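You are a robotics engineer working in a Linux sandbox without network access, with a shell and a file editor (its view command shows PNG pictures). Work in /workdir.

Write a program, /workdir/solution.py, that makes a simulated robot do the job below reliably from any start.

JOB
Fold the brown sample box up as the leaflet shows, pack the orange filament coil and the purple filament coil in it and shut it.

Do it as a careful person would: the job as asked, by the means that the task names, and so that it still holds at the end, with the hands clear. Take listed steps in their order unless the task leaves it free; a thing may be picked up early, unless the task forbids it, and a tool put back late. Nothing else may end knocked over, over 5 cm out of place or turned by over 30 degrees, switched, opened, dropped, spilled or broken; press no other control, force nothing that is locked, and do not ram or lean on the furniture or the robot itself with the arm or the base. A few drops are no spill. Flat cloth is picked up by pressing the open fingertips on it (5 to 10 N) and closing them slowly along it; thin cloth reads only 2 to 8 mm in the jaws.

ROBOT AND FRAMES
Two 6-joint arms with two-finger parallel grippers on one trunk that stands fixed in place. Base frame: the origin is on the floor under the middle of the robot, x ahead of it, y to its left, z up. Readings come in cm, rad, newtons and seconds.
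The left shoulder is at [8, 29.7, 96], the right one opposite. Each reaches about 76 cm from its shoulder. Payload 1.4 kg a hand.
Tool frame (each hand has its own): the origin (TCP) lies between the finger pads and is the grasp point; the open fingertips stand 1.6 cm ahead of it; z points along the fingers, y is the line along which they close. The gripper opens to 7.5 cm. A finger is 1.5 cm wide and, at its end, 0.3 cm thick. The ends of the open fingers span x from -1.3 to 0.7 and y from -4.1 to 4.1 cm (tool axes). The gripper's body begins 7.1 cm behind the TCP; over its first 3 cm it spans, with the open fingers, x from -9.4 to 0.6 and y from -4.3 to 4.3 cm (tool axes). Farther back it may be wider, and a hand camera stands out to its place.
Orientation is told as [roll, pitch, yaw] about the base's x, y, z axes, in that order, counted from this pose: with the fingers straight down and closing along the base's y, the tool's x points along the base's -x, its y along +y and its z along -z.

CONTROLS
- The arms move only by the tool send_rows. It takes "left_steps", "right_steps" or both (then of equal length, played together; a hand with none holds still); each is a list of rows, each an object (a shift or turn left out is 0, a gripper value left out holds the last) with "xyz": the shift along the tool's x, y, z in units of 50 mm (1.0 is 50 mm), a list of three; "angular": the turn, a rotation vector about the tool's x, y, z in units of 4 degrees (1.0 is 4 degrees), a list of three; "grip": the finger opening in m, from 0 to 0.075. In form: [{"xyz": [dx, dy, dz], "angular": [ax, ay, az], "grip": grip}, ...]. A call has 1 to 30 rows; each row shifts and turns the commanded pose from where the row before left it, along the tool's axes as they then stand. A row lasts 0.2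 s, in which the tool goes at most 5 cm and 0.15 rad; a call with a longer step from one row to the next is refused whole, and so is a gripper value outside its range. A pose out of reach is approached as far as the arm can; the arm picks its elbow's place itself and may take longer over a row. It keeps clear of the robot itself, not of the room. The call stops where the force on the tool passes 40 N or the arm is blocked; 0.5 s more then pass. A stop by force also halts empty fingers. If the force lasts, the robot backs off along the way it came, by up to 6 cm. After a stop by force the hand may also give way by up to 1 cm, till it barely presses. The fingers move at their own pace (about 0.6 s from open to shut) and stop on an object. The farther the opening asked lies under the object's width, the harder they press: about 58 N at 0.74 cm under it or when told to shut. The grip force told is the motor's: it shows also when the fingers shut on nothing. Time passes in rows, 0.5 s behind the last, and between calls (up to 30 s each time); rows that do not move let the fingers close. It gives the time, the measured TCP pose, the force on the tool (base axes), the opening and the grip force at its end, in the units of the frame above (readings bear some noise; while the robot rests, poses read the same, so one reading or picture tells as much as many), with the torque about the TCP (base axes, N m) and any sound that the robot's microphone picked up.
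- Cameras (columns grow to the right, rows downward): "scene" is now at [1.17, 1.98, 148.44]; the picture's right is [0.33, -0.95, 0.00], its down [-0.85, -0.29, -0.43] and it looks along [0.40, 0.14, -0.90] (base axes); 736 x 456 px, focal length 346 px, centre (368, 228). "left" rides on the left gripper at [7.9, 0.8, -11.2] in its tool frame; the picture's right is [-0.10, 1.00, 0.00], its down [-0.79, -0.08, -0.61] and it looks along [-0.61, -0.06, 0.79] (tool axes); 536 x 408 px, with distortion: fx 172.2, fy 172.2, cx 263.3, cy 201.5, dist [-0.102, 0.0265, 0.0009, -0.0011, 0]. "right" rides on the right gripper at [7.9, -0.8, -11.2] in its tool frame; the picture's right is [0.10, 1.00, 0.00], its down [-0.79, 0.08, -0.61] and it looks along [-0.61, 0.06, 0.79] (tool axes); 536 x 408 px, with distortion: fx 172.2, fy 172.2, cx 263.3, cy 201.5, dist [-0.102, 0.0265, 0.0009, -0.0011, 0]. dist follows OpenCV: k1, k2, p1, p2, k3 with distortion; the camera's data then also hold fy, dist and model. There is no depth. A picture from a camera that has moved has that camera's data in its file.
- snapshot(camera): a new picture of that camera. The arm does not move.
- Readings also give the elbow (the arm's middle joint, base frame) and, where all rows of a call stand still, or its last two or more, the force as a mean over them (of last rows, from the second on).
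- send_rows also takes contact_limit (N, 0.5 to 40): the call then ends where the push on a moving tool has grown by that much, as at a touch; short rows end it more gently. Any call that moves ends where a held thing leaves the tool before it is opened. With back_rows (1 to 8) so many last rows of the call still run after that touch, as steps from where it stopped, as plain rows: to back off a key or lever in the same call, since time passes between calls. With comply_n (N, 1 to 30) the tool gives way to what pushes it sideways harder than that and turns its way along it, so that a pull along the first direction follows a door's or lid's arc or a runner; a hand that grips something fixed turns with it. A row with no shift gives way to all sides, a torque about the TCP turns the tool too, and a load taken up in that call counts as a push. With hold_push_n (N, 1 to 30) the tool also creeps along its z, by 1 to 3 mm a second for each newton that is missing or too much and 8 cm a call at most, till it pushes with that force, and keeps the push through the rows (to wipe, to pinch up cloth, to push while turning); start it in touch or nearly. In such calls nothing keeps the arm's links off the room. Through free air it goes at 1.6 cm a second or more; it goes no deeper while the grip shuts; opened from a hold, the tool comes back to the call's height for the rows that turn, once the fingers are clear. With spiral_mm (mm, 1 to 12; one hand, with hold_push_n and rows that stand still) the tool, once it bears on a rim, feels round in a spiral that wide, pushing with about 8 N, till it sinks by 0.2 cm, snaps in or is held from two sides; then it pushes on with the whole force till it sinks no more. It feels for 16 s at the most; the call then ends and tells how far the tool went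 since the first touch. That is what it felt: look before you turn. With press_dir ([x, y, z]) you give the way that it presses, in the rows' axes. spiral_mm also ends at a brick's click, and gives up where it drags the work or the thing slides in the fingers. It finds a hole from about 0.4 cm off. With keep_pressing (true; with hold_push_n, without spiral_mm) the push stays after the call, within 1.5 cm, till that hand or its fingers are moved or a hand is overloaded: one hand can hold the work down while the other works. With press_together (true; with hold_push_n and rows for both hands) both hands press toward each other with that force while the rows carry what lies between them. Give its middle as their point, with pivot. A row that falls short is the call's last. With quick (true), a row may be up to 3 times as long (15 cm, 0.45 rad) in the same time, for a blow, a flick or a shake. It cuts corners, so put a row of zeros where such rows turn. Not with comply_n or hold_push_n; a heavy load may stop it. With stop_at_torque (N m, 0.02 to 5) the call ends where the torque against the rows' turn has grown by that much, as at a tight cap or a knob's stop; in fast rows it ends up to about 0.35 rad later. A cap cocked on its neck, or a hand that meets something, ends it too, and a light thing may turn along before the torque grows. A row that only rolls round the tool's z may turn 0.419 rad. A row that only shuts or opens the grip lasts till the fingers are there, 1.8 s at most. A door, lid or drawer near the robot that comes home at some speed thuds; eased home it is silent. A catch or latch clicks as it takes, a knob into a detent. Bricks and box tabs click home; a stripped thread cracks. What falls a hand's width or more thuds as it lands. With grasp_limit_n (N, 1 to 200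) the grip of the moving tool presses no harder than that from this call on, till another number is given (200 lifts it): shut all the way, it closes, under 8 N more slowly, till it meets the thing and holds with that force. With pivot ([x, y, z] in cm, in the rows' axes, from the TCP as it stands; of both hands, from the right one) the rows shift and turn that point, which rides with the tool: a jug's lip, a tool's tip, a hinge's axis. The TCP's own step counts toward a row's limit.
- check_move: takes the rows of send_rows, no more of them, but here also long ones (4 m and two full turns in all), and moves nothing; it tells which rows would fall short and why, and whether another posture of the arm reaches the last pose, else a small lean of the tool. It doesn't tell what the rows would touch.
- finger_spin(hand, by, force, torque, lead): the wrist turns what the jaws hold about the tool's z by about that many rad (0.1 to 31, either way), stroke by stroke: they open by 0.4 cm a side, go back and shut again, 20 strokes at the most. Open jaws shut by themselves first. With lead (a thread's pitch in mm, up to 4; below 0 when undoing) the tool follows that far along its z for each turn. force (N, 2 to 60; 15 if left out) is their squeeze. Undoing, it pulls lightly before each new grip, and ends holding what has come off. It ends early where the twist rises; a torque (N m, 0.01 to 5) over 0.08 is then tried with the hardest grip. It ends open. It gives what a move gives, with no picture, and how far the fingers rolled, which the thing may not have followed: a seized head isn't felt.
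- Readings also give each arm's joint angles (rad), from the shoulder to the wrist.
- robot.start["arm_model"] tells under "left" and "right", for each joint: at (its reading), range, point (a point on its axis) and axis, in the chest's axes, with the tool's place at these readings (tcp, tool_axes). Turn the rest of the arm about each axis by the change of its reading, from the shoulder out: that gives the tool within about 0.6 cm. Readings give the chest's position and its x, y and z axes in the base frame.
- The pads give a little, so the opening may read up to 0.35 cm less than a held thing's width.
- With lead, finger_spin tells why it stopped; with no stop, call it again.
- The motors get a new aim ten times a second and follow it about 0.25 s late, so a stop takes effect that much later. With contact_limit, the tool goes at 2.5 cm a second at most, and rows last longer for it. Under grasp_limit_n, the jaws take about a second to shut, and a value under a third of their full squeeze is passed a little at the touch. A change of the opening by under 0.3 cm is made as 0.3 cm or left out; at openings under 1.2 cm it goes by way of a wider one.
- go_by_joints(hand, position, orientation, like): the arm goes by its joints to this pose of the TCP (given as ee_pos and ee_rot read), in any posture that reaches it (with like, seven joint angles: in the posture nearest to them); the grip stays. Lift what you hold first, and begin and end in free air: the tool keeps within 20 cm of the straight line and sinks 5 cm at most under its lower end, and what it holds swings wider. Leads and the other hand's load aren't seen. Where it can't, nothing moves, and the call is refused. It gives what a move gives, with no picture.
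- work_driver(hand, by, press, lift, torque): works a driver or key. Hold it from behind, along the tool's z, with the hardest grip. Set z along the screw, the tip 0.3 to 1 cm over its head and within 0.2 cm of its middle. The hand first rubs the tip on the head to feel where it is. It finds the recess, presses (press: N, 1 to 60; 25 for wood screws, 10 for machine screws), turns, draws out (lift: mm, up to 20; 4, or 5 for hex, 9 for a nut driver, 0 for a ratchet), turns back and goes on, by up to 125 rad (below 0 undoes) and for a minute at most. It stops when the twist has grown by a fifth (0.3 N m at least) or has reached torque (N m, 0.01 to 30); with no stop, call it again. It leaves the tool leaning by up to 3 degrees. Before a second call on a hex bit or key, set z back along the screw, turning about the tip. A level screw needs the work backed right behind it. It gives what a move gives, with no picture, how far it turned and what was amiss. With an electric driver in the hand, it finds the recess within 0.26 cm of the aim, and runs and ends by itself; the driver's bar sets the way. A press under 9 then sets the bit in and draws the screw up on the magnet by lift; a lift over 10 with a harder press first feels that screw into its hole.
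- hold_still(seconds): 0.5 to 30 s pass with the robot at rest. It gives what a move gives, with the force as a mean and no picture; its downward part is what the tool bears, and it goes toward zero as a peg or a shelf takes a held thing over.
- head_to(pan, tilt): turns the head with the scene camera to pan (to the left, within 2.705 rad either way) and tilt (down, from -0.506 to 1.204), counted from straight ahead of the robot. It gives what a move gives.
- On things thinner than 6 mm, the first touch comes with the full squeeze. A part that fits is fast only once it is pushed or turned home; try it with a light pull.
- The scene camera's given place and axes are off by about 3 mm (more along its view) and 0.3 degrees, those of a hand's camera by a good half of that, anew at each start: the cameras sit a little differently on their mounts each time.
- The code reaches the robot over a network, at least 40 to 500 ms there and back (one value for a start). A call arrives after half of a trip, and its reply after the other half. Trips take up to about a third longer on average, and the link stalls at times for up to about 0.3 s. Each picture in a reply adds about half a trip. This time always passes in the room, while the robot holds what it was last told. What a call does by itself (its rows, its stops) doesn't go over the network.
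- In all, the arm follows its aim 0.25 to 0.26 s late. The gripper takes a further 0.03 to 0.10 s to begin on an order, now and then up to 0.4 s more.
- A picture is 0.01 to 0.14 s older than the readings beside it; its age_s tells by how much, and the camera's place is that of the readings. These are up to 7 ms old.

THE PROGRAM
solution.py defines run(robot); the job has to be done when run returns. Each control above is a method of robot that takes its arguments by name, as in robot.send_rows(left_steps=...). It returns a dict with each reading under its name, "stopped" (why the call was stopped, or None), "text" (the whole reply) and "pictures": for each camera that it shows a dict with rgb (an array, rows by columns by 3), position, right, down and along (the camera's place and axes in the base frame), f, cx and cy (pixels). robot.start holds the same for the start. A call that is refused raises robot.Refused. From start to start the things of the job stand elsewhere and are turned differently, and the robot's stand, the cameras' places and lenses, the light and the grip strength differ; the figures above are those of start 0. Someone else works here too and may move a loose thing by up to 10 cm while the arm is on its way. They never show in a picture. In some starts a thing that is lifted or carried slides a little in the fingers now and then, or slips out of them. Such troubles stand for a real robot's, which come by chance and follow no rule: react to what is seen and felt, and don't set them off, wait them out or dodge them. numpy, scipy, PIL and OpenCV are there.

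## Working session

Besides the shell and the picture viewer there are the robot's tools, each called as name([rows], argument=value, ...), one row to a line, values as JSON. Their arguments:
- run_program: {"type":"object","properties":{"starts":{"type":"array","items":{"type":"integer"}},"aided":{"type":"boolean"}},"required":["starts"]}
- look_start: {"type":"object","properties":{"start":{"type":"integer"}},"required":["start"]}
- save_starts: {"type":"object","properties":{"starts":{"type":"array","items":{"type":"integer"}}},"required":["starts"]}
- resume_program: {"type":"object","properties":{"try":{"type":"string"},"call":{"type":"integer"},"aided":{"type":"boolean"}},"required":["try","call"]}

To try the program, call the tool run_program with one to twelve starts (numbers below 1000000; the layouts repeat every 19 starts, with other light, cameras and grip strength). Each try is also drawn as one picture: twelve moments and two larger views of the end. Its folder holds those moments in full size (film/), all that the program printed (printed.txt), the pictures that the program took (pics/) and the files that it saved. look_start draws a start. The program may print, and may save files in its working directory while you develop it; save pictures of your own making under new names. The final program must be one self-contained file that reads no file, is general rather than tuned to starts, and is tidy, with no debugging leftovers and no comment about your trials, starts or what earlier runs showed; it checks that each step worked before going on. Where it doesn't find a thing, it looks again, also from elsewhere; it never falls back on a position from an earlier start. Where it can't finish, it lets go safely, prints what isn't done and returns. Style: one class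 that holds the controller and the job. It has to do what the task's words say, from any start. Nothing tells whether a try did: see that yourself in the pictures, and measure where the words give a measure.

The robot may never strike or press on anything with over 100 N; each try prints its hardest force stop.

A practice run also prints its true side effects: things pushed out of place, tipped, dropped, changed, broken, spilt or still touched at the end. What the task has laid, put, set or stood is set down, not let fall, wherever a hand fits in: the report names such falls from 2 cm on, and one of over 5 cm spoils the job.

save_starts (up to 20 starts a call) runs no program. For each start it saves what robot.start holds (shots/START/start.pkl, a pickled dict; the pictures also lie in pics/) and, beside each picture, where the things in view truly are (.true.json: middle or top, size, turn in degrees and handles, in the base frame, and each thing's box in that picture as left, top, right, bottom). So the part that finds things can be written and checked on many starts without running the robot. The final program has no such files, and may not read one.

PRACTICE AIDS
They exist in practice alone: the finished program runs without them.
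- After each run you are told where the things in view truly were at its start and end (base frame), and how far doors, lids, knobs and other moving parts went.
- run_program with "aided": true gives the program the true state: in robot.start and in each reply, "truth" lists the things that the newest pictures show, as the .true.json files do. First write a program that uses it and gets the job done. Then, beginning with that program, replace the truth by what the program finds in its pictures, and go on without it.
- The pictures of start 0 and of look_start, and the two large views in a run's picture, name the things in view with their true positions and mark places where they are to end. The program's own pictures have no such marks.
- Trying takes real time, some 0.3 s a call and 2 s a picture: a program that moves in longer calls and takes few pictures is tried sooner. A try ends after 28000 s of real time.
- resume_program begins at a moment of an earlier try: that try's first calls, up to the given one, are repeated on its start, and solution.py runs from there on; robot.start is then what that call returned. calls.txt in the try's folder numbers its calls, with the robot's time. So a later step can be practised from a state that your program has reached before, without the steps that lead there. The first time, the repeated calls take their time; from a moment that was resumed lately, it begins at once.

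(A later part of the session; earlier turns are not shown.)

```bash
cd /workdir && cat src/c_job.py
```

```text
    # ---- trying a step till it has worked ----

    def attempt(self, done, step, tries):
        """Repeat a step till its aim is met, and tell whether it is. After a halt, let go and find the box anew.

        In sprung, a step keeps the angle and spread that the folds it is working on would have if it let go now."""
        for _ in range(tries):
            if done():
                return True
            self.sprung = {}
            try:
                step()
                self.wary = True
            except Halted:
                for name, guess in self.sprung.items():
                    self.expect(name, *guess)
                before = self.state[BOX].copy()
                self.locate(np.arange(-30, 31, 3))
                self.wary = self.off_place(before) > 2
        return done()

    def achieve(self, failure, done, step, tries=4):
        """Attempt a step without which the job cannot go on."""
        if not self.attempt(done, step, tries):
            raise Stuck(failure)

    # ---- sliding the box ----

    def on_floor(self, hand, u, v, height, press=0.0, step=None):
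        """The shut fingertips over the box's floor, v from its middle towards that hand, leaning from the other."""
        side = 1 if hand == "left" else -1
        pitch = np.interp(self.point(u, side * v, 0)[0], [27, 34], [-10, 15])  # keeps the camera clear of the trunk
        return self.at((u, side * v, height), lean(0, -90 * side, 28, pitch), 0, push=(0, 0, -press), step=step)

    def hold_floor(self, hand, u, v):
        self.swing(**{hand: self.on_floor(hand, u, v + 1.5, 10)})
        self.look(hand)
        self.move(**{hand: [self.on_floor(hand, u, v, 2), self.on_floor(hand, u, v, CARD, step=0.7),
                            self.on_floor(hand, u, v, CARD, 4)]})
        self.insist(**{hand: [self.on_floor(hand, u, v, CARD, 17 if hand == "left" else 8)]})

    def leave_floor(self, hand, u, v, away=1.5):
        self.move(**{hand: [self.on_floor(hand, u, v, CARD), self.on_floor(hand, u, v + 1.5, 10),
                            self.on_floor(hand, u, v + away, 10 + away / 7)]})

    def carry(self, hand, place):
        """Slide the box, which that hand holds, to this x, y and yaw."""
        position, rotation = self.aimed(hand)
        tip, rotation = self.local(position + rotation @ TIPS), yawed(-self.state[2]) @ rotation
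        self.state[BOX] = place
        self.loosen(0.5, 1.5)
        self.move(1.5, **{hand: [self.at(tip, rotation)]})

    def drag_box(self, place):
        """Press the fingertips on the blank and slide it towards this x, y and yaw; turning it takes both hands."""
        slant, most = 11 * np.sin(np.radians(self.state[2])), 5 if self.fold(("side", 1)) < 20 else 2
        u = dict(zip(HANDS, np.clip(40 - self.state[0] + np.array([slant, -slant]), -5, most)))
        misses = {hand: self.solve(hand, *self.on_floor(hand, u[hand], 11, CARD)[:2])[1] for hand in HANDS}
        hands = HANDS if max(misses.values()) < 0.3 else [min(HANDS, key=misses.get)]

        def pressing(height, press=0.0, step=None):
            return {hand: self.on_floor(hand, u[hand], 11 if hands == HANDS else 5, height,
                                        press * (9 if hand == "left" else 7), step) for hand in hands}

        def through(*stages):
            self.move(**{hand: [stage[hand] for stage in stages] for hand in hands})

        self.swing(**pressing(9))
        if not any([self.glance(hand) for hand in hands]):
            self.look(hands[0])
        start = self.state[BOX].copy()
        way = np.clip(place - start, -40, 40) * [1, 1, hands == HANDS]
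        through(pressing(8), pressing(2), pressing(CARD, step=0.7), pressing(CARD, 1))
        stages = [pressing(CARD, 1, 1.5)]
        for part in steps(0, 1, 1 / max(np.linalg.norm(way * [1, 1, 0.2]), 1)):
            self.state[BOX] = start + part * way
            stages.append({hand: goal._replace(push=goal.push + 4.2 * unit(goal.position - stages[-1][hand].position))
                           for hand, goal in pressing(CARD, 1, 1.5).items()})
        through(*stages[1:])
        through(pressing(CARD), pressing(9))
        self.loosen(1, 3 if hands == HANDS else 7)
        self.look(hands[0])
        if "right" in hands:
            self.stand_by("right")

    def shift_box(self, place):
        """Take the box by the top of a side wall and slide it to this x, y and yaw."""
        side = 1 if self.state[0] + place[0] < 72 else -1
        high = 9 + 0.4 * max(self.fold("back"), 0)  # above the lid, if that is up

        def across(out, up, grip, step=None):
            return self.at((side * (7.65 + out), 1.5, up), lean(-90), grip, step=step)

        self.stand_by("right")
        self.swing(left=across(0, high, 4))
        self.look("left")
        self.pinch("left", [across(0, 8, 4), across(0, 4.2, 4, 1.2)])
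        self.carry("left", place)
        self.move(left=[across(0, 4.2, 3.5), across(0.3, high, 4)])
        self.loosen(0.5, 1.5)
        self.look("left")

    def bring_box(self, place, slack=3.5):
        for _ in range(4):
            if self.off_place(place) > slack:
                (self.shift_box if self.clicks else self.drag_box)(place)

    def stand_by(self, hand):
        """Wait high up beside the box, out of the other hand's way."""
        goal = self.at((0, 14, 12), lean(0), 0) if hand == "left" else self.above(32, -25, 14, lean(0), 0)
        self.swing(**{hand: goal})

    # ---- raising a panel from the table ----

    def jaws(self, name, inner, roll, gap, grip=None, press=0.0, step=None, even=False):
        """The left jaws across a crease: the inner fingertip so far out and up from it, the outer raised by roll."""
        crease = CREASES[name]
        outward = np.append(polar(1, crease.bearing), 0)
        aside = -np.sign(lean(crease.yaw)[:, 1] @ outward) * gap / 2
        point = self.at(np.append(crease.place, inner[1]) + inner[0] * outward, lean(crease.yaw, crease.bearing, roll),
                        gap if grip is None else grip, aside, (0, 0, -press), step)
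        return point._replace(contact=TIPS) if even else point

    def most_roll(self, name, inner, gap):
        """How far the left arm can roll its jaws at this crease."""
        joints = self.aim["left"]
        for roll in range(15, CREASES[name].roll + 1, 5):
            joints, miss = self.solve("left", *self.jaws(name, inner, roll + 2, gap)[:2], joints)
            if miss > 0.3:
                return max(roll - 5, 15)
        return roll

    def review(self, name, angle, spread, shift=0.4):
        """Look at a panel that has just been let go."""
        self.anchor("left")
        self.expect(name, angle, spread)
        self.loosen(shift, 2 * shift)
        self.look("left")

    def inspect(self, name, angle, least):
        """Look at the inner face of a standing panel and, if it seems too low, also at its edge."""
        for out in (-10, -3):
            self.move(left=[self.jaws(name, (out, 9), 0, OPEN)])
            self.review(name, angle, 7, 0.5)
            if self.fold(name) >= least:
                break

    def pry(self, name):
        """Pinch the panel between its crease and its edge and roll the hand, so that it stays up a little."""
        out, up = polar(CREASES[name].width, self.fold(name))
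        gap, most = min(out + 1.9, OPEN), min(self.most_roll(name, (0, CARD), out), 45)
        inner, level = out + 0.55 - gap, -2.3
        landed = self.jaws(name, (inner, CARD), level, gap, press=11, even=True)
        self.move(left=[self.jaws(name, (inner, 1.4 + up), level, gap),
                        self.jaws(name, (inner, CARD), level, gap, step=0.5)])
        self.move(left=[landed] + [landed._replace(grip=grip, step=ONE_ROW) for grip in steps(gap, out - 0.2, 0.45)]
                  + [self.jaws(name, (-0.3, CARD), roll, out + 0.1, out - (0.5 if roll < 24 else 0.8),
                               min(17, 11 + 2 * (roll + 3)), ONE_ROW)
                     for roll in np.r_[[level + 1] * 3, steps(level + 1, 16, 3.2), steps(16, most, 5)]])
        self.move(left=[self.jaws(name, (-0.3, 0.6), most, OPEN), self.jaws(name, (-0.5, 4), 0.7 * most, OPEN),
                        self.jaws(name, (-1, 5.5), -2, OPEN)])
        self.review(name, self.fold(name) + 10, 8)

    def bend(self, name, angle, place):
        """Clamp the raised panel's edge, slide the box to its place by it, and lay the panel over to this angle."""
        width, start = CREASES[name].width, self.fold(name)
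        out, up = polar(width, start)
        depth = min(up - 0.1, 2.4)
        radius = width - depth

        def clamped(angle):
            inner = polar(radius, angle) + polar(CARD / 2, angle + 90) + [0, CARD / 2]
            return self.jaws(name, inner, angle - 90, CARD, 0, 3, ONE_ROW)

        path = [self.jaws(name, (out - 6, up + 1.5), 0, OPEN),
                self.jaws(name, (out - 6, up - depth + 0.3), 0, OPEN, step=1)]
        for rising in np.arange(start, 89, 8):
            edge, gap = polar(width, rising), min(depth / np.tan(np.radians(rising)), out) + CARD
            path.append(self.jaws(name, (edge[0] + 0.15 - gap, edge[1] - depth + 0.15), 0, gap, press=3, step=ONE_ROW))
        self.move(left=path + [clamped(90)])
        self.check_grasp("left")
        if self.off_place(place) > 0.7:
            self.carry("left", place)
        angle = min(angle, 90 + self.most_roll(name, polar(radius, 135), CARD))
        self.move(left=[clamped(a) for a in steps(90, angle, 5)])
        self.wait(2)
        rest = 0.6 * angle - 5
        out, up = polar(width, rest)
        self.move(left=[clamped(a) for a in steps(angle, 82, 7)]
                  + [self.jaws(name, (out - 5, up - 1.5), 0, OPEN, step=1),
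                     self.jaws(name, (out - 5, up + 1.5), 0, OPEN)])
        self.review(name, rest, 10, 0.7)

    def press_over(self, name, angle):
        """With one fingertip holding the box down behind the crease, lay the panel over with the other."""
        width, press = CREASES[name].width, 20
        out, up = polar(width, self.fold(name))
        behind = min(6.7 - out, width + 0.8)
        roll = min(self.most_roll(name, (-behind, CARD), 4), 35)
        radius = min(behind * np.sin(np.radians(roll)), width - 1.2)

        def pressing(angle):
            span = polar(radius, angle) + polar(CARD / 2, angle - 90) + [behind, -0.3]
            return self.jaws(name, (-behind, 0.45), bearing_of(span), np.hypot(*span),
                             press=press, step=ONE_ROW, even=True)

        path = [self.jaws(name, (-behind, up + 1.5), 2, OPEN),
                self.jaws(name, (-behind, CARD), 2, OPEN, step=1.2),
                self.jaws(name, (-behind, CARD), 2, OPEN, press=press)]
        shut = behind * np.cos(np.radians(roll)) + CARD
        path += [self.jaws(name, (-behind, CARD + 0.15 * part), 2 + part * (roll - 2),
                           OPEN + part ** 2 * (shut - OPEN), press=press, step=ONE_ROW) for part in steps(0, 1, 0.11)]
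        self.move(left=path + [pressing(a) for a in steps(90 + roll, angle, 5)])
        self.wait(2)
        rest = 0.6 * angle - 8
        self.move(left=[self.jaws(name, (-behind, CARD), 15, OPEN, press=15, step=1),
                        self.jaws(name, (-behind, CARD), 2, OPEN, step=1),
                        self.jaws(name, (-behind, width + 1.5), 2, OPEN)])
        self.review(name, rest, 10, 0.7)

    def crease(self, name, least, rest, place):
        """With the box at this place, work a panel up step by step towards the rest angle."""
        if self.fold(name) < 22:
            cramped = (self.state[0] - place[0]) * polar(1, CREASES[name].bearing)[0] > 1.5  # no room to roll the hand
            self.bring_box(place, 1.5 if cramped else 3.5)
        self.swing(left=self.jaws(name, (-1, 9), -2, OPEN))
        self.move(left=[self.jaws(name, (-1, 4 + polar(3, self.fold(name))[1]), -2, OPEN)])
        self.look("left")
        if self.off_place(place) > 6 and self.fold(name) < 22:
            raise Halted("the box has been moved")
        presses = 0
        for _ in range(7):
            if self.fold(name) >= least or presses == 2:
                break
            try:
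                if self.fold(name) < 22:
                    self.pry(name)
                elif self.fold(name) < 46:
                    self.bend(name, min(130, (rest + 5) / 0.6), place)
                else:
                    self.press_over(name, (rest + 10) / 0.6 + 7 * presses)
                    presses += 1
            except Halted:
                self.back_off("left", 9)
                self.review(name, self.fold(name) + 10, 12, 0.8)
        self.inspect(name, self.fold(name), least)

    def raise_panel(self, name, least, rest, place):
        """Crease a panel till it stands at the least angle or, after several tries, nearly so."""
        step = partial(self.crease, name, least, rest, place)
        self.attempt(lambda: self.fold(name) >= least, step, 3)
        self.achieve(f"a panel does not stay up: {name}", lambda: self.fold(name) > least - 10, step, 2)

    def lay_side(self, side):
        """While the right hand holds the box down, lay a side wall far over, so that it springs back upright."""
        name, hold = ("side", side), (-0.75 - 1.75 * side, 4)

        def touching(out, up, inward=0.0, down=0.0, step=None):
            return self.at((side * (7.65 + out), 4, up), lean(-90, -90, 18), 0,
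                           push=(-side * inward, 0, -down), step=step)

        out, force, inside = polar(5.8, self.fold(name))[0], 3.0, -3.7
        self.swing(left=touching(out + 2, 10))
        self.hold_floor("right", *hold)
        self.sprung[name] = 72, 6
        self.move(left=[touching(out + 2, 9), touching(out + 2, 4), touching(out + 0.4, 4, step=0.8),
                        touching(0.4, 4, 1.5, step=0.7), touching(-1.5, 3.6, force, step=0.6),
                        touching(inside, 3.1, force, 1, 0.5)])
        with suppress(Halted):
            for _ in range(4):
                short = side * self.tip("left")[0] - 7.65 - inside
                if short < 0.2:
                    break
                force += min(1.2 * short, 1.5)
                self.move(left=[touching(inside, 3.1, force, 1)])
            self.move(left=[touching(inside, 2.9, force, 3, 0.3)])
            self.wait(1)
        self.move(left=[touching(inside, 3.3, step=1), touching(-2, 4.2), touching(1.5, 4.5), touching(1.5, 10)])
        self.leave_floor("right", *hold, 27)
        for end in (-1, 1):
            self.expect(("ear", side, end), -2, 4)
        self.inspect(name, 80, 76)

    def raise_side(self, side):
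        name = ("side", side)
        self.raise_panel(name, 48, 70, (self.far_x if side > 0 else self.near_x, 17, 0))
        if self.fold(name) > 74:  # it cannot stand so steep before it has been laid over
            self.expect(name, 74, 5)
        self.attempt(lambda: self.fold(name) > 76, lambda: self.lay_side(side), 2)
< truncated lines 291-576 >
...th the right hand against the front wall, push the back wall upright and the lid half down."""
        back, rest = self.fold("back"), self.fold("lid")
        self.move(right=[self.nudging("right", (-11, 4.6), 52), self.nudging("right", (-8.6, 4.6), 52, step=0.7)],
                  left=self.beyond_lid() + [self.nudging("left", lid_face(back - 5, rest, 6.5), 62)])
        stages = ((back, 0, 6, 62, 1, 0), (65, 8, 5, 62, 2, 5), (80, 10, 4.6, 60, 3, 10),
                  (90, 18, 4.5, 56, 3, 20), (90, 32, 4.8, 52, 3, 25), (90, 46, 5.4, 47, 2.5, 30))
        for back, lid, radius, roll, force, dip in stages:
            push = polar(force, dip)
            self.move(left=[self.nudging("left", lid_face(back, max(lid, rest), radius), roll, -push, 0.6)],
                      right=[self.nudging("right", (-8.55, 4.6), 52, (0.4 * push[0], 0))])
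        self.move(left=[self.on_lid(58, 2)])
        self.move(right=[self.nudging("right", (-12.5, 5.5), 52), self.nudging("right", (-14, 13), 45)])
        self.expect("back", 89, 1.5)
        self.expect("lid", 62, 4.1)
        self.expect("flap", self.fold("flap") + 3, 3)
        self.loosen(0.8, 2)
        self.glance("right")
        if self.fold("lid") < 48:
            raise Halted("the lid does not come down")

    def tuck_flap(self):
        """Fold the flap under with the right fingertips and lead it down behind the front wall."""
        def guiding(lid, flap, push=(0, 0), step=0.5):
            return self.nudging("right", lid_face(90, lid, 3.4, flap), 32, push, step)

        start, rest = self.fold("lid"), self.fold("flap")
        self.move(right=[guiding(start, rest - 30, step=2), guiding(start, rest - 4)])
        stages = ((start, rest + 12, (1, 0), 2), (start, 98, (2, 0), 2.5), (start + 1, 114, (2.5, 0), 3),
                  (71, 112, (2.5, -0.5), 4), (76, 106, (2, -1), 5))
        for lid, flap, push, force in stages:
            self.move(right=[guiding(lid, flap, push)], left=[self.on_lid(lid - start + 58, force)])
        self.move(left=[self.on_lid(76, 5)],
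                  right=[self.nudging("right", (-8.5, 7.8), 35, step=0.6), self.nudging("right", (-14, 12), 45)])
        self.expect("lid", 80, 4.1)
        self.expect("flap", 95, 6)
        self.loosen(0.6, 2)
        self.glance("right")
        if self.fold("flap") < 80:
            raise Halted("the flap is not behind the front wall")

    def press_lid(self):
        """Press the lid home with both hands, let go, and give it time to spring back."""
        def pressing(lid, force, step=None):
            return self.nudging("right", lid_face(90, lid, 13.5), 30, (0, -force), step)

        self.move(right=[self.nudging("right", (-9, 13), 35), pressing(70, 0)])
        self.insist(right=[pressing(90, 4, 0.5)], left=[self.on_lid(90, 4, 0.3)])
        self.insist(right=[pressing(90, 9)])
        self.wait(3)
        self.move(left=[self.on_lid(90, 0), self.nudging("left", (7, 13), 30)])
        self.move(right=[pressing(90, 0), self.nudging("right", (-5.5, 8), 30, step=0.5),
                         self.nudging("right", (-14, 14), 45)])
        self.wait(3)

    def lid_lies_level(self):
        """Whether the lid hides the coils, and its green print comes as near to the front wall as on a shut box."""
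        camera = self.rectified("right", self.picture("right"))
        along = np.arange(-6.5, 6, 0.2)
        grid = np.array([[self.point(u, v, 5.85) for u in np.arange(-4, 4, 0.2)] for v in along])
        view = cv2.remap(colour_features(camera.rgb), project(camera, grid).astype(np.float32), None, cv2.INTER_LINEAR)
        green, lit = view[..., 2] - view[..., 1] / 2, view[..., 0] > np.median(view[..., 0]) - 0.5
        printed = (np.maximum(green - np.percentile(green[lit], 25), 0) * lit).mean(1)
        return printed[along < -3.6].max() > 0.12 and (green < np.median(green) - 0.5).mean() < 0.04

    def close_lid(self):
        self.bring_box(self.lid_place)
        self.swing(left=self.beyond_lid()[0], right=self.nudging("right", (-15, 10), 45))
        self.look("right")
        self.sprung.update(back=(55, 9), lid=(45, 12), flap=(70, 6))
        with suppress(Halted):
            self.lower_lid()
            self.tuck_flap()
            self.press_lid()
            self.is_shut = self.lid_lies_level()
        if not self.is_shut:
            self.expect("back", 45, 10)
            self.expect("lid", 20, 10)
            self.insist(right=[self.nudging("right", (-14, 14), 45)])
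            self.insist(left=self.beyond_lid()[::-1])
            raise Halted("the lid has not stayed shut")

    # ---- the coils ----

    def on_coil(self, middle, bearing, pitch, height, grip=None, step=None, press=0.0):
        """The right jaws across a coil's wall, on its right as seen along a bearing."""
        x, y = middle + polar(COIL_WALL, bearing - 90)
        return self.above(x, y, height, lean(bearing, pitch=pitch), grip, step, press)

    def over_coil(self, middle, bearing, pitch, height, grip=None):
        """The right hand high over a coil; over a far one it stays back a little, so that the arm is not stretched."""
        return self.on_coil(middle - polar(max(pitch - 15, 0) / 6, bearing), bearing, pitch, height, grip)

    def from_shoulder(self, place):
        return place - self.arms["right"].points[0, :2]

    def reaching(self, middle, least=None):
        """A place's bearing from the right shoulder, and the least pitch that reaches it with a bent elbow."""
        bearing = bearing_of(self.from_shoulder(middle))
        if least is None:  # near the trunk, the camera must stay clear of it
            least = np.interp(np.linalg.norm(self.from_shoulder(middle)), [20, 30], [-10, 15])
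        for pitch in np.maximum(least, [least, 15, 25, 31, 37, 42, 47]):
            joints, miss = self.solve("right", *self.on_coil(middle, bearing, pitch, 4)[:2])
            if miss < 0.1 and joints[ELBOW] > (0.85 if pitch < 40 else 0.55):
                break
        return bearing, pitch

    def take_coil(self, colour):
        """See where a coil lies now and lift it by its wall; gives its place and the hand's bearing and pitch."""
        for _ in range(3):
            aim = self.coils[colour]
            self.swing(right=self.over_coil(aim, *self.reaching(aim), 9, 5.5))
            middle = find_coil(self.rectified("right", self.picture("right")), colour)
            if middle is None and self.wary:
                raise Halted("the coil is not where it was")
            self.coils[colour] = aim if middle is None else middle
            if np.linalg.norm(self.coils[colour] - aim) < 3:
                break
        grasp = (self.coils[colour], *self.reaching(self.coils[colour]))
        self.reach("right", [self.over_coil(*grasp, 8, 5.5), self.on_coil(*grasp, 4),
                             self.on_coil(*grasp, 0.3, step=1)])
        self.move(right=[self.on_coil(*grasp, 0.3, 0)] * 7, grasp_limit_n=30)
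        self.check_grasp("right", *COIL_GRIP)
        self.move(right=[self.on_coil(*grasp, 2.5, step=1)])
        self.check_grasp("right", *COIL_GRIP)
        return grasp

    def set_coil(self, middle, bearing, pitch, base):
        """Lower the held coil onto what lies so high, and let go."""
        place = (middle, bearing, pitch)
        self.insist(right=[self.on_coil(*place, base + 2, step=1.5),
                           self.on_coil(*place, base + 0.3, step=0.7, press=2)])
        self.move(right=[self.on_coil(*place, base + 0.3, 2.7)] * 3 + [self.on_coil(*place, 10, step=1.5)],
                  grasp_limit_n=200)

    def room(self, middle):
        """The free room round a coil at this place, to the box and to where it and the right fingers will be."""
        rotations, shifts = placed_panels(self.state)
        box = np.vstack([SIDES[name][0] @ rotation[:2, :2].T + shift[:2]
                         for name, rotation, shift in zip(NAMES, rotations, shifts)])
        x, y, _ = self.front_place
        zones = [list(product((self.far_x - 14, self.near_x + 14), (-4, 60))),
                 list(product((x - 11.5, x + 11.5), (y - 16.5, 60))), list(product((x - 2, x + 7), (y - 22, 60)))]
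        return -max(cv2.pointPolygonTest(cv2.convexHull(np.float32(points)), tuple(map(float, middle)), True)
                    for points in [box] + zones) - COIL_RADIUS

    def put_aside(self, colour):
        """Move a coil to the nearest free spot on the table."""
        def cost(spot):
            crowded = max(1.5 - self.room(spot), 0) + sum(max(13.5 - np.linalg.norm(spot - self.coils[other]), 0)
                                                         for other in COILS if other != colour)
            reach, present = (np.linalg.norm(self.from_shoulder(place)) for place in (spot, self.coils[colour]))
            return np.linalg.norm(spot - self.coils[colour]) + 8 * (crowded + max(min(present, 27) - reach, 0))

        self.find_coils(*COILS)
        spots = product(np.arange(self.table.near + 6, 58), np.arange(self.table.right + 3.5, 0))
        spot = min(map(np.array, spots), key=cost)
        place = (spot, *self.reaching(spot, self.take_coil(colour)[2]))
        self.move(right=[self.on_coil(*place, 3)])
        self.set_coil(*place, 0)
        self.find_coils(*COILS)

    def clear_coils(self):
        """Put aside the coils that lie where the box is to be folded."""
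        self.find_coils(*COILS)
        for colour in COILS:
            self.attempt(lambda: self.room(self.coils[colour]) > -0.3, lambda: self.put_aside(colour), 3)

    def off_middle(self, colour):
        """Where a coil lies, in (u, v) from its place in the box."""
        return self.local([*self.coils[colour], TABLE])[:2] - COIL_PLACE

    def check_coil(self, colour, base):
        """From over the box, see where this coil has got to."""
        camera = self.picture("right")
        self.track("right", camera)
        middle = find_coil(self.rectified("right", camera), colour, base)
        if middle is None:
            self.find_coils(colour)
        else:
            self.coils[colour] = middle

    def centre_coil(self, colour, base):
        """Draw a coil that lies or leans in the box to the middle, from within its ring."""
        def within(off, height, step=None):
            return self.at((*(COIL_PLACE + off), height), lean(0, pitch=20), 0, step=step)

        start = self.off_middle(colour)
        self.swing(right=within(start, 11))
        self.move(right=[within(start, base + 0.6, 1.5), within(-2.9 * unit(start), base + 0.6, 0.6),
                         within(0, base + 1, 1), within(0, 10)])
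        self.check_coil(colour, base)

    def pack_coil(self, colour, base):
        """Lay a coil in the box, on what lies so high. If the box has been moved, the coil is put back first."""
        if np.abs(self.off_middle(colour)).max() < 7.5:
            return self.centre_coil(colour, base)
        try:
            *origin, pitch = self.take_coil(colour)
            self.reach("right", [self.over_coil(*origin, pitch, 12)])
            self.swing(right=self.on_coil(self.point(*COIL_PLACE, 0)[:2], self.state[2], pitch, 11.5))
            self.check_grasp("right", *COIL_GRIP)
            self.look("right")
        except Halted:
            if COIL_GRIP[0] < self.gap("right") < COIL_GRIP[1] and self.grip["right"] == 0:
                back = (self.coils[colour], *self.reaching(self.coils[colour]))
                self.swing(right=self.over_coil(*back, 12))
                self.set_coil(*back, 0)
            self.find_coils(colour)
            raise
        middle = self.point(*COIL_PLACE, 0)[:2]
        self.move(right=[self.on_coil(middle, self.state[2], pitch, 8)])
        self.set_coil(middle, self.state[2], pitch, base)
        self.check_coil(colour, base)

    # ---- the job ----

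    def lay_out(self):
        """Find the things, learn the arms' errors from the blank, and choose where the box is worked."""
        self.state[BOX] = 40, 10, 0  # the search of the table takes the blank's outline from any place in view
        self.table = find_table(self.locate(np.arange(-180, 180, 3)))
        self.near_x = max(38, self.table.near + 13)
        self.far_x = np.clip(self.table.far - 17, 33, min(self.near_x, 42))
        front_x = max(38, self.table.near + 8.5)
        self.front_place, self.lid_place = (front_x, 8 - 0.6 * (front_x - 38), 0), (front_x, 6, 0)
        x, y = np.clip(self.state[:2] - [3, 0], [30, 8], [42, 22])
        for k in range(2):
            self.swing(left=self.above(x, y + 12 + 3 * k, 10 - 4 * k, lean(-10 - 40 * k, -30, 15 + 20 * k), 0),
                       right=self.above(x, y - 22 - 3 * k, 14 - 3 * k, lean(30 + 30 * k, 60, 30 + 10 * k), 0))
            for hand in HANDS:
                self.glance(hand)
        self.back_off("left")
        self.clear_coils()
        place = (self.far_x, 19, 0)
        self.achieve("the blank cannot be brought within reach", lambda: self.off_place(place) < 2.5,
                     lambda: self.bring_box(place, 2.5))

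    def fold_up(self):
        """Follow the leaflet. The inner wall is creased first, as it is the handle by which the box is held."""
        far, near = (self.far_x, 10, 0), (self.near_x, 10, 0)
        ears = [("ear", side, 1) for side in (-1, 1)]
        self.raise_panel("inner", 37, 45, (self.far_x, 19, 0))
        for side in (1, -1):
            self.raise_side(side)
        self.clear_coils()
        self.fold_ears()
        self.fold_front()
        self.attempt(lambda: min(map(self.fold, ears)) >= 86, self.tuck_ears, 2)
        self.raise_panel("flap", 64, 72, far)
        for side, place in ((1, far), (-1, near)):  # a wing that leans outwards would land on the side wall
            self.raise_panel(("wing", side), 89.5, 92, place)
        self.achieve("the back wall does not come up", lambda: self.fold("back") > 22, self.raise_back)

    def pack(self):
        self.find_coils(*COILS)
        for level, colour in enumerate(sorted(COILS, key=lambda colour: self.coils[colour][0])):
            self.achieve(f"the {colour} coil is not in the box", lambda: np.abs(self.off_middle(colour)).max() < 1.2,
                         lambda: self.pack_coil(colour, CARD + level * COIL_HEIGHT), tries=7)

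    def shut(self):
        self.achieve("the lid does not stay shut", lambda: self.is_shut, self.close_lid)

    def work(self):
        """Do the whole job, and end with the hands clear."""
        stages = [("laying out the blank", self.lay_out), ("folding the box", self.fold_up),
                  ("packing the coils", self.pack), ("shutting the box", self.shut)]
        try:
            while stages:
                stages[0][1]()
                stages.pop(0)
        except (Stuck, Halted, self.robot.Refused) as trouble:
            print(f"Not done: {', '.join(name for name, _ in stages)} ({trouble}).")
        with suppress(Halted, self.robot.Refused):
            self.park(*HANDS)
```

```bash
cd /workdir && sed -n 1,110p src/a_head.py; cat mkcache.py ev.py
```

```text
"""Fold a flat mailer box, pack two filament coils in it and shut it.

A jointed model of the box is laid on the pictures of the head and hand cameras. That gives the box's place, the
angle of every fold and the errors of both arms, and all moves are planned from this estimate.

Lengths are in cm, forces in N and, apart from the joints, angles in degrees. The box frame has its origin on the
table under the middle of the box's floor: u runs towards the far side wall, v towards the lid, w up.
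Side -1 is near the robot, side +1 far; end -1 is at the front wall, end +1 at the back wall.
"""
import re
from collections import namedtuple
from contextlib import suppress
from functools import partial
from itertools import product
from types import SimpleNamespace

import cv2
import numpy as np
from scipy.spatial.transform import Rotation

TABLE = 74.0
CARD = 0.3
TIP = 1.6  # the fingertips stand this far ahead of the TCP
HANDS = ("left", "right")
DOWN = np.diag([-1.0, 1.0, -1.0])
JOINTS = [0, 1, 3, 4, 5, 6]  # the readings of the six joints that move
ELBOW = 2
COIL_RADIUS, COIL_WALL, COIL_HEIGHT = 5.4, 4.55, 1.7  # the wall's middle lies at COIL_WALL
COILS = {"orange": (0, 1, 0), "purple": (0, 0, -1)}  # the colour feature in which each stands out
COIL_PLACE = np.array([0, 0.4])  # where the coils are to lie in the box
EAR_IN = 62  # an ear that is folded this far lets the wall behind it come up
OPEN = 7.5
EMPTY = 0.12  # jaws that read less hold no card
COIL_GRIP = (1.1, 2.6)  # jaws that hold a coil's wall read between these
FOUND, SURE = 0.52, 0.58  # a picture shows the box, or beyond doubt, if this share of its edges is found
PARKED = {"left": (27, 46), "right": (27, -40)}
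HEAD_TURNS = ((0.15, 1.12), (0.55, 1.0), (-0.3, 1.0))
CELL = 0.3  # a view from above has one pixel for so much of the table
TOP_X, TOP_Y = np.arange(12, 90, CELL), np.arange(-55, 75, CELL)


def unit(vector):
    vector = np.asarray(vector, float)
    return vector / np.maximum(np.linalg.norm(vector, axis=-1, keepdims=True), 1e-9)


def turn(rotvec):
    """The rotation matrix of a rotation vector."""
    return cv2.Rodrigues(np.asarray(rotvec, float))[0]


def rotvec(matrix):
    return Rotation.from_matrix(matrix).as_rotvec()


def about(axis, degrees):
    return turn(unit(axis) * np.radians(degrees))


def yawed(degrees):
    return about([0, 0, 1], degrees)


def polar(radius, degrees):
    return radius * np.array([np.cos(np.radians(degrees)), np.sin(np.radians(degrees))])


def bearing_of(vector):
    return np.degrees(np.arctan2(vector[1], vector[0]))


def steps(start, end, most):
    """Evenly spaced values after start up to end, at most so far apart."""
    return np.linspace(start, end, int(abs(end - start) / most) + 2)[1:]


def nearest_rotation(matrix):
    left, _, right = np.linalg.svd(np.asarray(matrix, float))
    return left @ right


def box_panels():
    """name: (parent, a point on the crease, the crease's axis, outline), all on the flat blank."""
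    def mirrored(half):
        return half + [(-u, v) for u, v in reversed(half)]

    panels = {
        "floor": (None, (0, 0), (1, 0), mirrored([(7.65, -8.15), (7.65, 8.15)])),
        "front": ("floor", (0, -8.15), (-1, 0), mirrored([(7.65, -13.96), (7.65, -8.15)])),
        "top": ("front", (0, -13.96), (-1, 0), mirrored([(7.35, -14.64), (7.35, -13.96)])),
        "inner": ("top", (0, -14.64), (-1, 0), mirrored([(7.15, -20.25), (7.3, -14.64)])),
        "back": ("floor", (0, 8.15), (1, 0), mirrored([(7.65, 8.15), (7.65, 13.97)])),
        "lid": ("back", (0, 13.97), (1, 0), mirrored([(7.2, 13.97), (7.2, 29.29)])),
        "flap": ("lid", (0, 29.29), (1, 0), mirrored([(6.75, 29.29), (5.6, 34.3)])),
    }
    side = [(7.65, -7.82), (13.45, -7.82), (13.45, 7.82), (7.65, 7.82)]
    ear = [(7.95, 7.82), (13.25, 7.82), (13.25, 12.1), (12.2, 13.72), (7.95, 13.72)]
    wing = [(7.2, 14.55), (8.2, 14.7), (9.3, 15.4), (10.9, 17.4), (12.2, 19.9), (12.2, 26.6), (7.2, 28.6)]
    for s in (-1, 1):
        panels["side", s] = ("floor", (7.65 * s, 0), (0, -s), [(s * u, v) for u, v in side])
        panels["wing", s] = ("lid", (7.2 * s, 0), (0, -s), [(s * u, v) for u, v in wing])
        for end in (-1, 1):
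            panels["ear", s, end] = (("side", s), (0, 7.82 * end), (end, 0), [(s * u, end * v) for u, v in ear])
    return panels


PANELS = box_panels()


def panel_frames(folds):
from ld import *
for run in sorted(sum([glob.glob(f'/workdir/runs/{p}*') for p in sys.argv[1:]],[])):
    out=f'/workdir/cache/{os.path.basename(run)}.pkl'
    if os.path.exists(out) or not os.path.exists(run+'/log.pkl'): continue
    log=pickle.load(open(run+'/log.pkl','rb')); items=[]; now=None; T={}
    for e in log:
        r=e['reply']
        if 'left_joint angles' in r and e['call']!='snapshot': now={k:r[k] for k in('left_joint angles','right_joint angles')}
        if e['call']=='snapshot' and r.get('pictures') and 'truth' in r:
            name=e['kw']['camera']; sp=np.sqrt(np.diag(e['cov'])[FOLDS])
            if name=='scene' or not (sp>4).any() or len(e['state'])!=SIZE: continue
            tr={TN.get(t['name'][17:],t['name']):t.get('now') for t in r['truth']}
            pic={k:v for k,v in r['pictures'][name].items()}
            items.append(dict(n=e['n'],name=name,pic=pic,state=e['state'],cov=e['cov'],now=now,truth=tr,tb=true_box(r['truth'])))
    pickle.dump(dict(arms=log[0]['arms'],items=items),open(out,'wb')); print(out,len(items),flush=True)
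import sys
SRC=sys.argv[1]; tag=sys.argv[2]; part=int(sys.argv[3])
exec(''.join(open(f'/workdir/{SRC}/'+f).read() for f in ('a_head.py','b_ctrl.py','c_job.py','dev.py')))
import glob
cv2.setNumThreads(1)
res=[]
for f in sorted(glob.glob('/workdir/cache/'+(sys.argv[4] if len(sys.argv)>4 else '')+'*.pkl'))[part::2]:
    c=pickle.load(open(f,'rb')); b=BoxPacker.__new__(BoxPacker); b.arms=c['arms']
    for it in c['items']:
        b.now=it['now']; b.state=it['state'].copy(); b.cov=it['cov'].copy(); sp=np.sqrt(np.diag(b.cov)[FOLDS])
        ok=b.track(it['name'],camera_of(it['pic']))
        for i in np.flatnonzero(sp>4):
            t=it['truth'].get(NAMES[i])
            if t is not None: res.append((os.path.basename(f)[:-4],it['n'],short(NAMES[i]),it['state'][3+i],sp[i],b.state[3+i],t,ok))
pickle.dump(res,open(f'/workdir/v/ev_{tag}_{part}.pkl','wb'))
```

```bash
cd /workdir && cat src/dev.py exp_plain.py errs.py ld.py; grep -n "def lean" -A14 src/a_head.py; ls runs | tail -30
```

```text
# ================= development harness =================
import pickle, time, sys, os, traceback
np.set_printoptions(precision=2, suppress=True, linewidth=220)
TN={'front wall':'front','wall top':'top','inner wall':'inner','back wall':'back','lid':'lid','lid flap':'flap','left side':('side',-1),'right side':('side',1),'left lid wing':('wing',-1),'right lid wing':('wing',1),'left back ear':('ear',-1,1),'right back ear':('ear',1,1),'left front ear':('ear',-1,-1),'right front ear':('ear',1,-1)}
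def short(n):
    if isinstance(n,str): return n
    return {'side':'S','wing':'W','ear':'E'}[n[0]]+'nf'[n[1]>0]+('FB'[n[2]>0] if len(n)>2 else '')
def vec(v,n=1): return '('+','.join('0' if abs(x)<.5*10.**-n else f'{x:.{n}f}' for x in v)+')'
def true_box(truth):
    now={t['name']:t for t in truth}
    if 'brown sample box' not in now: return None
    b=now['brown sample box']; c=np.array(b['centre']); num=0
    for nm,p in(('lid',None),('front wall',(0,-8.15)),('back wall',(0,8.15)),('left side',(-7.65,0)),('right side',(7.65,0))):
        t=now.get('brown sample box '+nm)
        if t and p: d=np.array(t['pivot'])-c; num+=complex(d[0],d[1])*complex(p[0],-p[1])
    yaw=np.degrees(np.angle(num)) if abs(num)>100 else b['yaw']
    return np.array([c[0],c[1],yaw]),b['tilt'],c[2]
RESUME=None
START=int((re.findall(r'start(\d+)',os.getcwd()) or [0])[-1])
class Spy:
    def __init__(s,robot,dev): s._r=robot; s._d=dev; s.start=robot.start; s.Refused=robot.Refused
    def __getattr__(s,name):
        def call(**kw):
            d=s._d
            if name=='snapshot': d.mark()
            r=getattr(s._r,name)(**kw); d.got(name,kw,r); return r
        return call
class Dev(BoxPacker):
    verbose=True; use_truth=False; KEEP=('clicks','wary','table','near_x','far_x','front_place','lid_place','coils','meant','is_shut')
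    def __init__(s,robot):
        s.log=[]; s.T={}; s.tb=None; s.n=0; s.out=open('trace.txt','w',buffering=1); s.fits=[]; s.seen_now=set()
        spy=Spy(robot,s)
        if RESUME:
            log=pickle.load(open(f'/workdir/runs/{RESUME[0]}/log.pkl','rb')); spy.start={**log[0]['reply'],**robot.start}; spy.start['chest position']=log[0]['reply']['chest position']
        BoxPacker.__init__(s,spy); s.got('start',{},spy.start); s.n=0
        if RESUME: s.restore(log,RESUME[1]); s.p('RESUMED',RESUME,'ee diff',[vec(np.subtract(robot.start[h+'_ee_pos'],s.now[h+'_ee_pos']),2) for h in HANDS if h+'_ee_pos' in robot.start]); s.got('start',{},robot.start)
    def mark(s): pass
    def got(s,name,kw,r):
        if name not in('snapshot','check_move','start'): s.n+=1
        elif name=='snapshot': s.n+=1
        s.log.append(dict(call=name,n=s.n,kw=kw,reply=r,state=s.state.copy(),cov=s.cov.copy(),aim=dict(s.aim),sent=dict(s.sent),lead=dict(s.lead),grip=dict(s.grip),push=dict(s.push),bias=dict(s.bias),extra={k:pickle.loads(pickle.dumps(getattr(s,k))) for k in getattr(s,'KEEP',()) if hasattr(s,k)}))
        if 'truth' in r:
            s.seen_now=set()
            for t in r['truth']:
                k=TN.get(t['name'][17:],t['name']); s.T[k]=t; s.seen_now.add(k)
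            s.tb=true_box(r['truth']) or s.tb
        for l in r.get('text','').split('\n'):
            if l and not l.startswith(('left_','right_','left joints','right joints','clock','chest','head','taken','stops so far')): s.p('   TEXT',l.replace('out of reach, approached as far as the arm can','OOR').replace('the commanded pose is now the measured one','CMD=MEAS')[:260])
    def p(s,*a): print(*a,file=s.out)
    def truth_text(s):
        if s.tb is None: return ''
        return ' '.join(f"{short(k)}={s.T[k]['now']:.0f}{'' if k in s.seen_now else '?'}" for k in NAMES if k in s.T and abs(s.T[k]['now'])>2.5)+f" | box{vec(s.tb[0])}"+(f" tilt{s.tb[1]}" if s.tb[1] else '')
    def play(s,plans,**kw):
        miss=0
        try: BoxPacker.play(s,plans,**kw); ok=None
        except Halted as e: ok=e
        t=f"#{s.n} t={s.now['clock']:.0f} "
        for h in plans:
            p,R=s.aimed(h); F=np.array(s.now[h+'_contact_force'])@yawed(s.state[2]); a=plans[h][-1].contact[1]; q=s.local(p+R@[0,a,TIP])
            t+=f"{h[0].upper()}{vec(q)} d{vec(s.tip(h,a)-q)} F{vec(F,0)} g{s.now[h+'_finger_gap']:.1f} "
        s.p(t+(f'MISS {miss:.1f} ' if miss>.3 else '')+s.truth_text())
        if ok: raise ok
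    def fit(s,name,cam,*a):
        s.drawn=None; f=BoxPacker.fit(s,name,cam,*a); s.fits.append((f.share,name,s.drawn)); return f
    def adopt(s,fits):
        ok=BoxPacker.adopt(s,fits); sh,name,drawn=max(s.fits,key=lambda f:f[0]); s.fits=[]
        s.p(f"#{s.n} see {name} share {max(f.share for f in fits):.2f} ({len(fits)}) est",' '.join(f"{short(k)}={a:.0f}" for k,a in zip(NAMES,s.state[FOLDS]) if abs(a)>1.5),vec(s.state[:3]),'TRUE',s.truth_text())
        if drawn is not None: cv2.imwrite(f'fit_{s.n:03d}_{name}.jpg',draw_fit(drawn),[1,92])
        return ok
    def take_truth(s,folds=True):
        s.state[BOX]=s.tb[0]; s.cov[BOX,:]=0; s.cov[:,BOX]=0; s.cov[BOX,BOX]=np.diag([.05,.05,.3])**2
        for k in NAMES:
            if folds and k in s.seen_now: s.expect(k,s.T[k]['now'],.5)
    def attempt(s,done,step,*a,**k):
        f=traceback.extract_stack(); aim=[x.name for x in f if x.name not in('achieve','attempt','raise_panel')][-1]
        def traced():
            try: step()
            except Halted as e:
                fr=[f.name for f in traceback.extract_tb(e.__traceback__) if f.name not in('traced','<lambda>','play','move')]
                s.p(f'HALT {s.n}',' '.join(fr),':',str(e)[:70]); raise
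        try: ok=BoxPacker.attempt(s,done,traced,*a,**k)
        except Stuck as e: s.p(f'STUCK {s.n} {e}'); raise
        s.p(f"{'DONE' if ok else 'STUCK'} {s.n} t={s.now['clock']:.0f}",aim[:32],'|',s.truth_text()); return ok
    def check_coil(s,c,base):
        BoxPacker.check_coil(s,c,base); s.coil_text(c)
    def take_coil(s,c):
        try: return BoxPacker.take_coil(s,c)
        finally: s.coil_text(c)
    def find_coils(s,*cs):
        BoxPacker.find_coils(s,*cs)
        for c in cs: s.coil_text(c)
    def coil_text(s,c):
        t=s.T.get(c+' filament coil'); s.p(f'#{s.n} coil',c,vec(s.coils[c]),'true',t and (t['centre'],t['tilt']))
    def tips(s,tag,hand='left'):
        g=s.now[hand+'_finger_gap']; sh=0; s.p('     ',tag,vec(s.tip(hand,-g/2)-sh),vec(s.tip(hand,g/2)-sh),'grip',s.now[hand+'_grip_force'],'T',vec(np.array(s.now[hand+'_wrist_torque'])@yawed(s.state[2]),2))
    def restore(s,log,n):
        i=max(i for i,e in enumerate(log) if e['n']==n); e=log[min(i+1,len(log)-1)]
        s.arms=log[0]['arms']; s.state,s.cov=e['state'],e['cov']; e=log[i]; s.aim,s.sent,s.lead,s.grip,s.push,s.bias=e['aim'],e['sent'],e['lead'],e['grip'],e['push'],e['bias']
        for k,v in e['extra'].items(): setattr(s,k,v)
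        for e in log[:i+1]:
            if 'clock' in e['reply']: s.now=e['reply']
            for t in e['reply'].get('truth',[]): s.T[TN.get(t['name'][17:],t['name'])]=t
        s.unsure={h:False for h in HANDS}; s.n=n; s.log=[dict(e,reply={**e['reply'],'pictures':{}}) for e in log[:i+1]]; s.tb=true_box(list(s.T.values()))
    def save(s):
        s.log[0]['arms']=s.arms; pickle.dump(s.log,open('log.pkl','wb'))
def draw_fit(fit,sc=1.5):
    cam,state,e,off,w=fit
    im=cv2.resize(cam.rgb[...,::-1],None,fx=sc,fy=sc,interpolation=cv2.INTER_CUBIC)
    for p,n,o,k in zip(e.pixel,e.normal,off,w):
        cv2.circle(im,tuple(((p+.5)*sc).astype(int).tolist()),1,(0,255,0) if k>.4 else (0,0,255),-1)
    return im
def run(robot):
    d=Dev(robot)
    try: experiment(d); d.p('END',d.n,d.now['clock'])
    except Exception: d.p(traceback.format_exc()); print('EXCEPTION')
    finally: d.save()
def experiment(d):
    d.work()
import pickle,sys,glob,numpy as np
np.set_printoptions(precision=2,suppress=True,linewidth=200)
exec(open('src/a_head.py').read())
sp=np.array([0.025, 0.025, 0.025, 0.05, 0.05, 0.05, 0.5, 0.5, 0.3, 0.12, 0.12, 0.12])
for d in sorted(glob.glob('runs/'+sys.argv[1]+'*')):
    log=pickle.load(open(d+'/log.pkl','rb'))
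    out=d[9:]
    for h in HANDS:
        z=np.array([np.linalg.norm(e['state'][ERRORS[h]]/sp) for e in log])
        out+=f" {h} n12:{z[13]:.1f} max{z.max():.1f} end{z[-1]:.1f}"
    print(out)
    if '1073' in d: print(log[13]['state'][ERRORS['right']]/sp, log[10]['state'][ERRORS['right']]/sp)
exec(''.join(open('/workdir/src/'+f).read() for f in sorted(__import__('os').listdir('/workdir/src')) if f.endswith('.py')))
import glob
def load(run):
    if not os.path.isdir(f'/workdir/runs/{run}'): run=os.path.basename(sorted(glob.glob(f'/workdir/runs/{run}*'))[0])
    return pickle.load(open(f'/workdir/runs/{run}/log.pkl','rb'))
433:def lean(yaw, towards=0.0, tilt=0.0, pitch=0.0):
434-    """The upright tool turned by yaw (0: its camera on the -u side), its fingers then tilted towards a bearing,
435-    and last pitched away from its camera."""
436-    return yawed(towards) @ about([0, -1, 0], tilt) @ yawed(yaw - towards) @ DOWN @ about([0, -1, 0], pitch)
437-
438-
439-def raised(waypoint, height):
440-    return waypoint._replace(position=waypoint.position + [0, 0, height])
441-
442-
443-def inner_face(front, top, total, radius):
444-    """A place (v, w) on the outside of the inner wall; total is the top's and the inner wall's fold."""
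445-    return ([-8.15, CARD / 2] + polar(5.81, 180 - front) + polar(0.68, 180 - front - top)
446-            + polar(radius, 180 - front - total) + polar(CARD / 2, 270 - front - total))
447-
075_start935
075_start957
075_start978
075_start999
076_start1042
076_start830
077_start1042
077_start1047
077_start1050
077_start1051
077_start1053
077_start1055
077_start1058
077_start1059
077_start1060
077_start1061
077_start1062
077_start830
078_start1050
078_start1053
078_start1064
078_start1065
078_start1067
078_start1068
078_start1071
078_start1073
078_start1075
078_start1076
078_start1077
078_start1082
```

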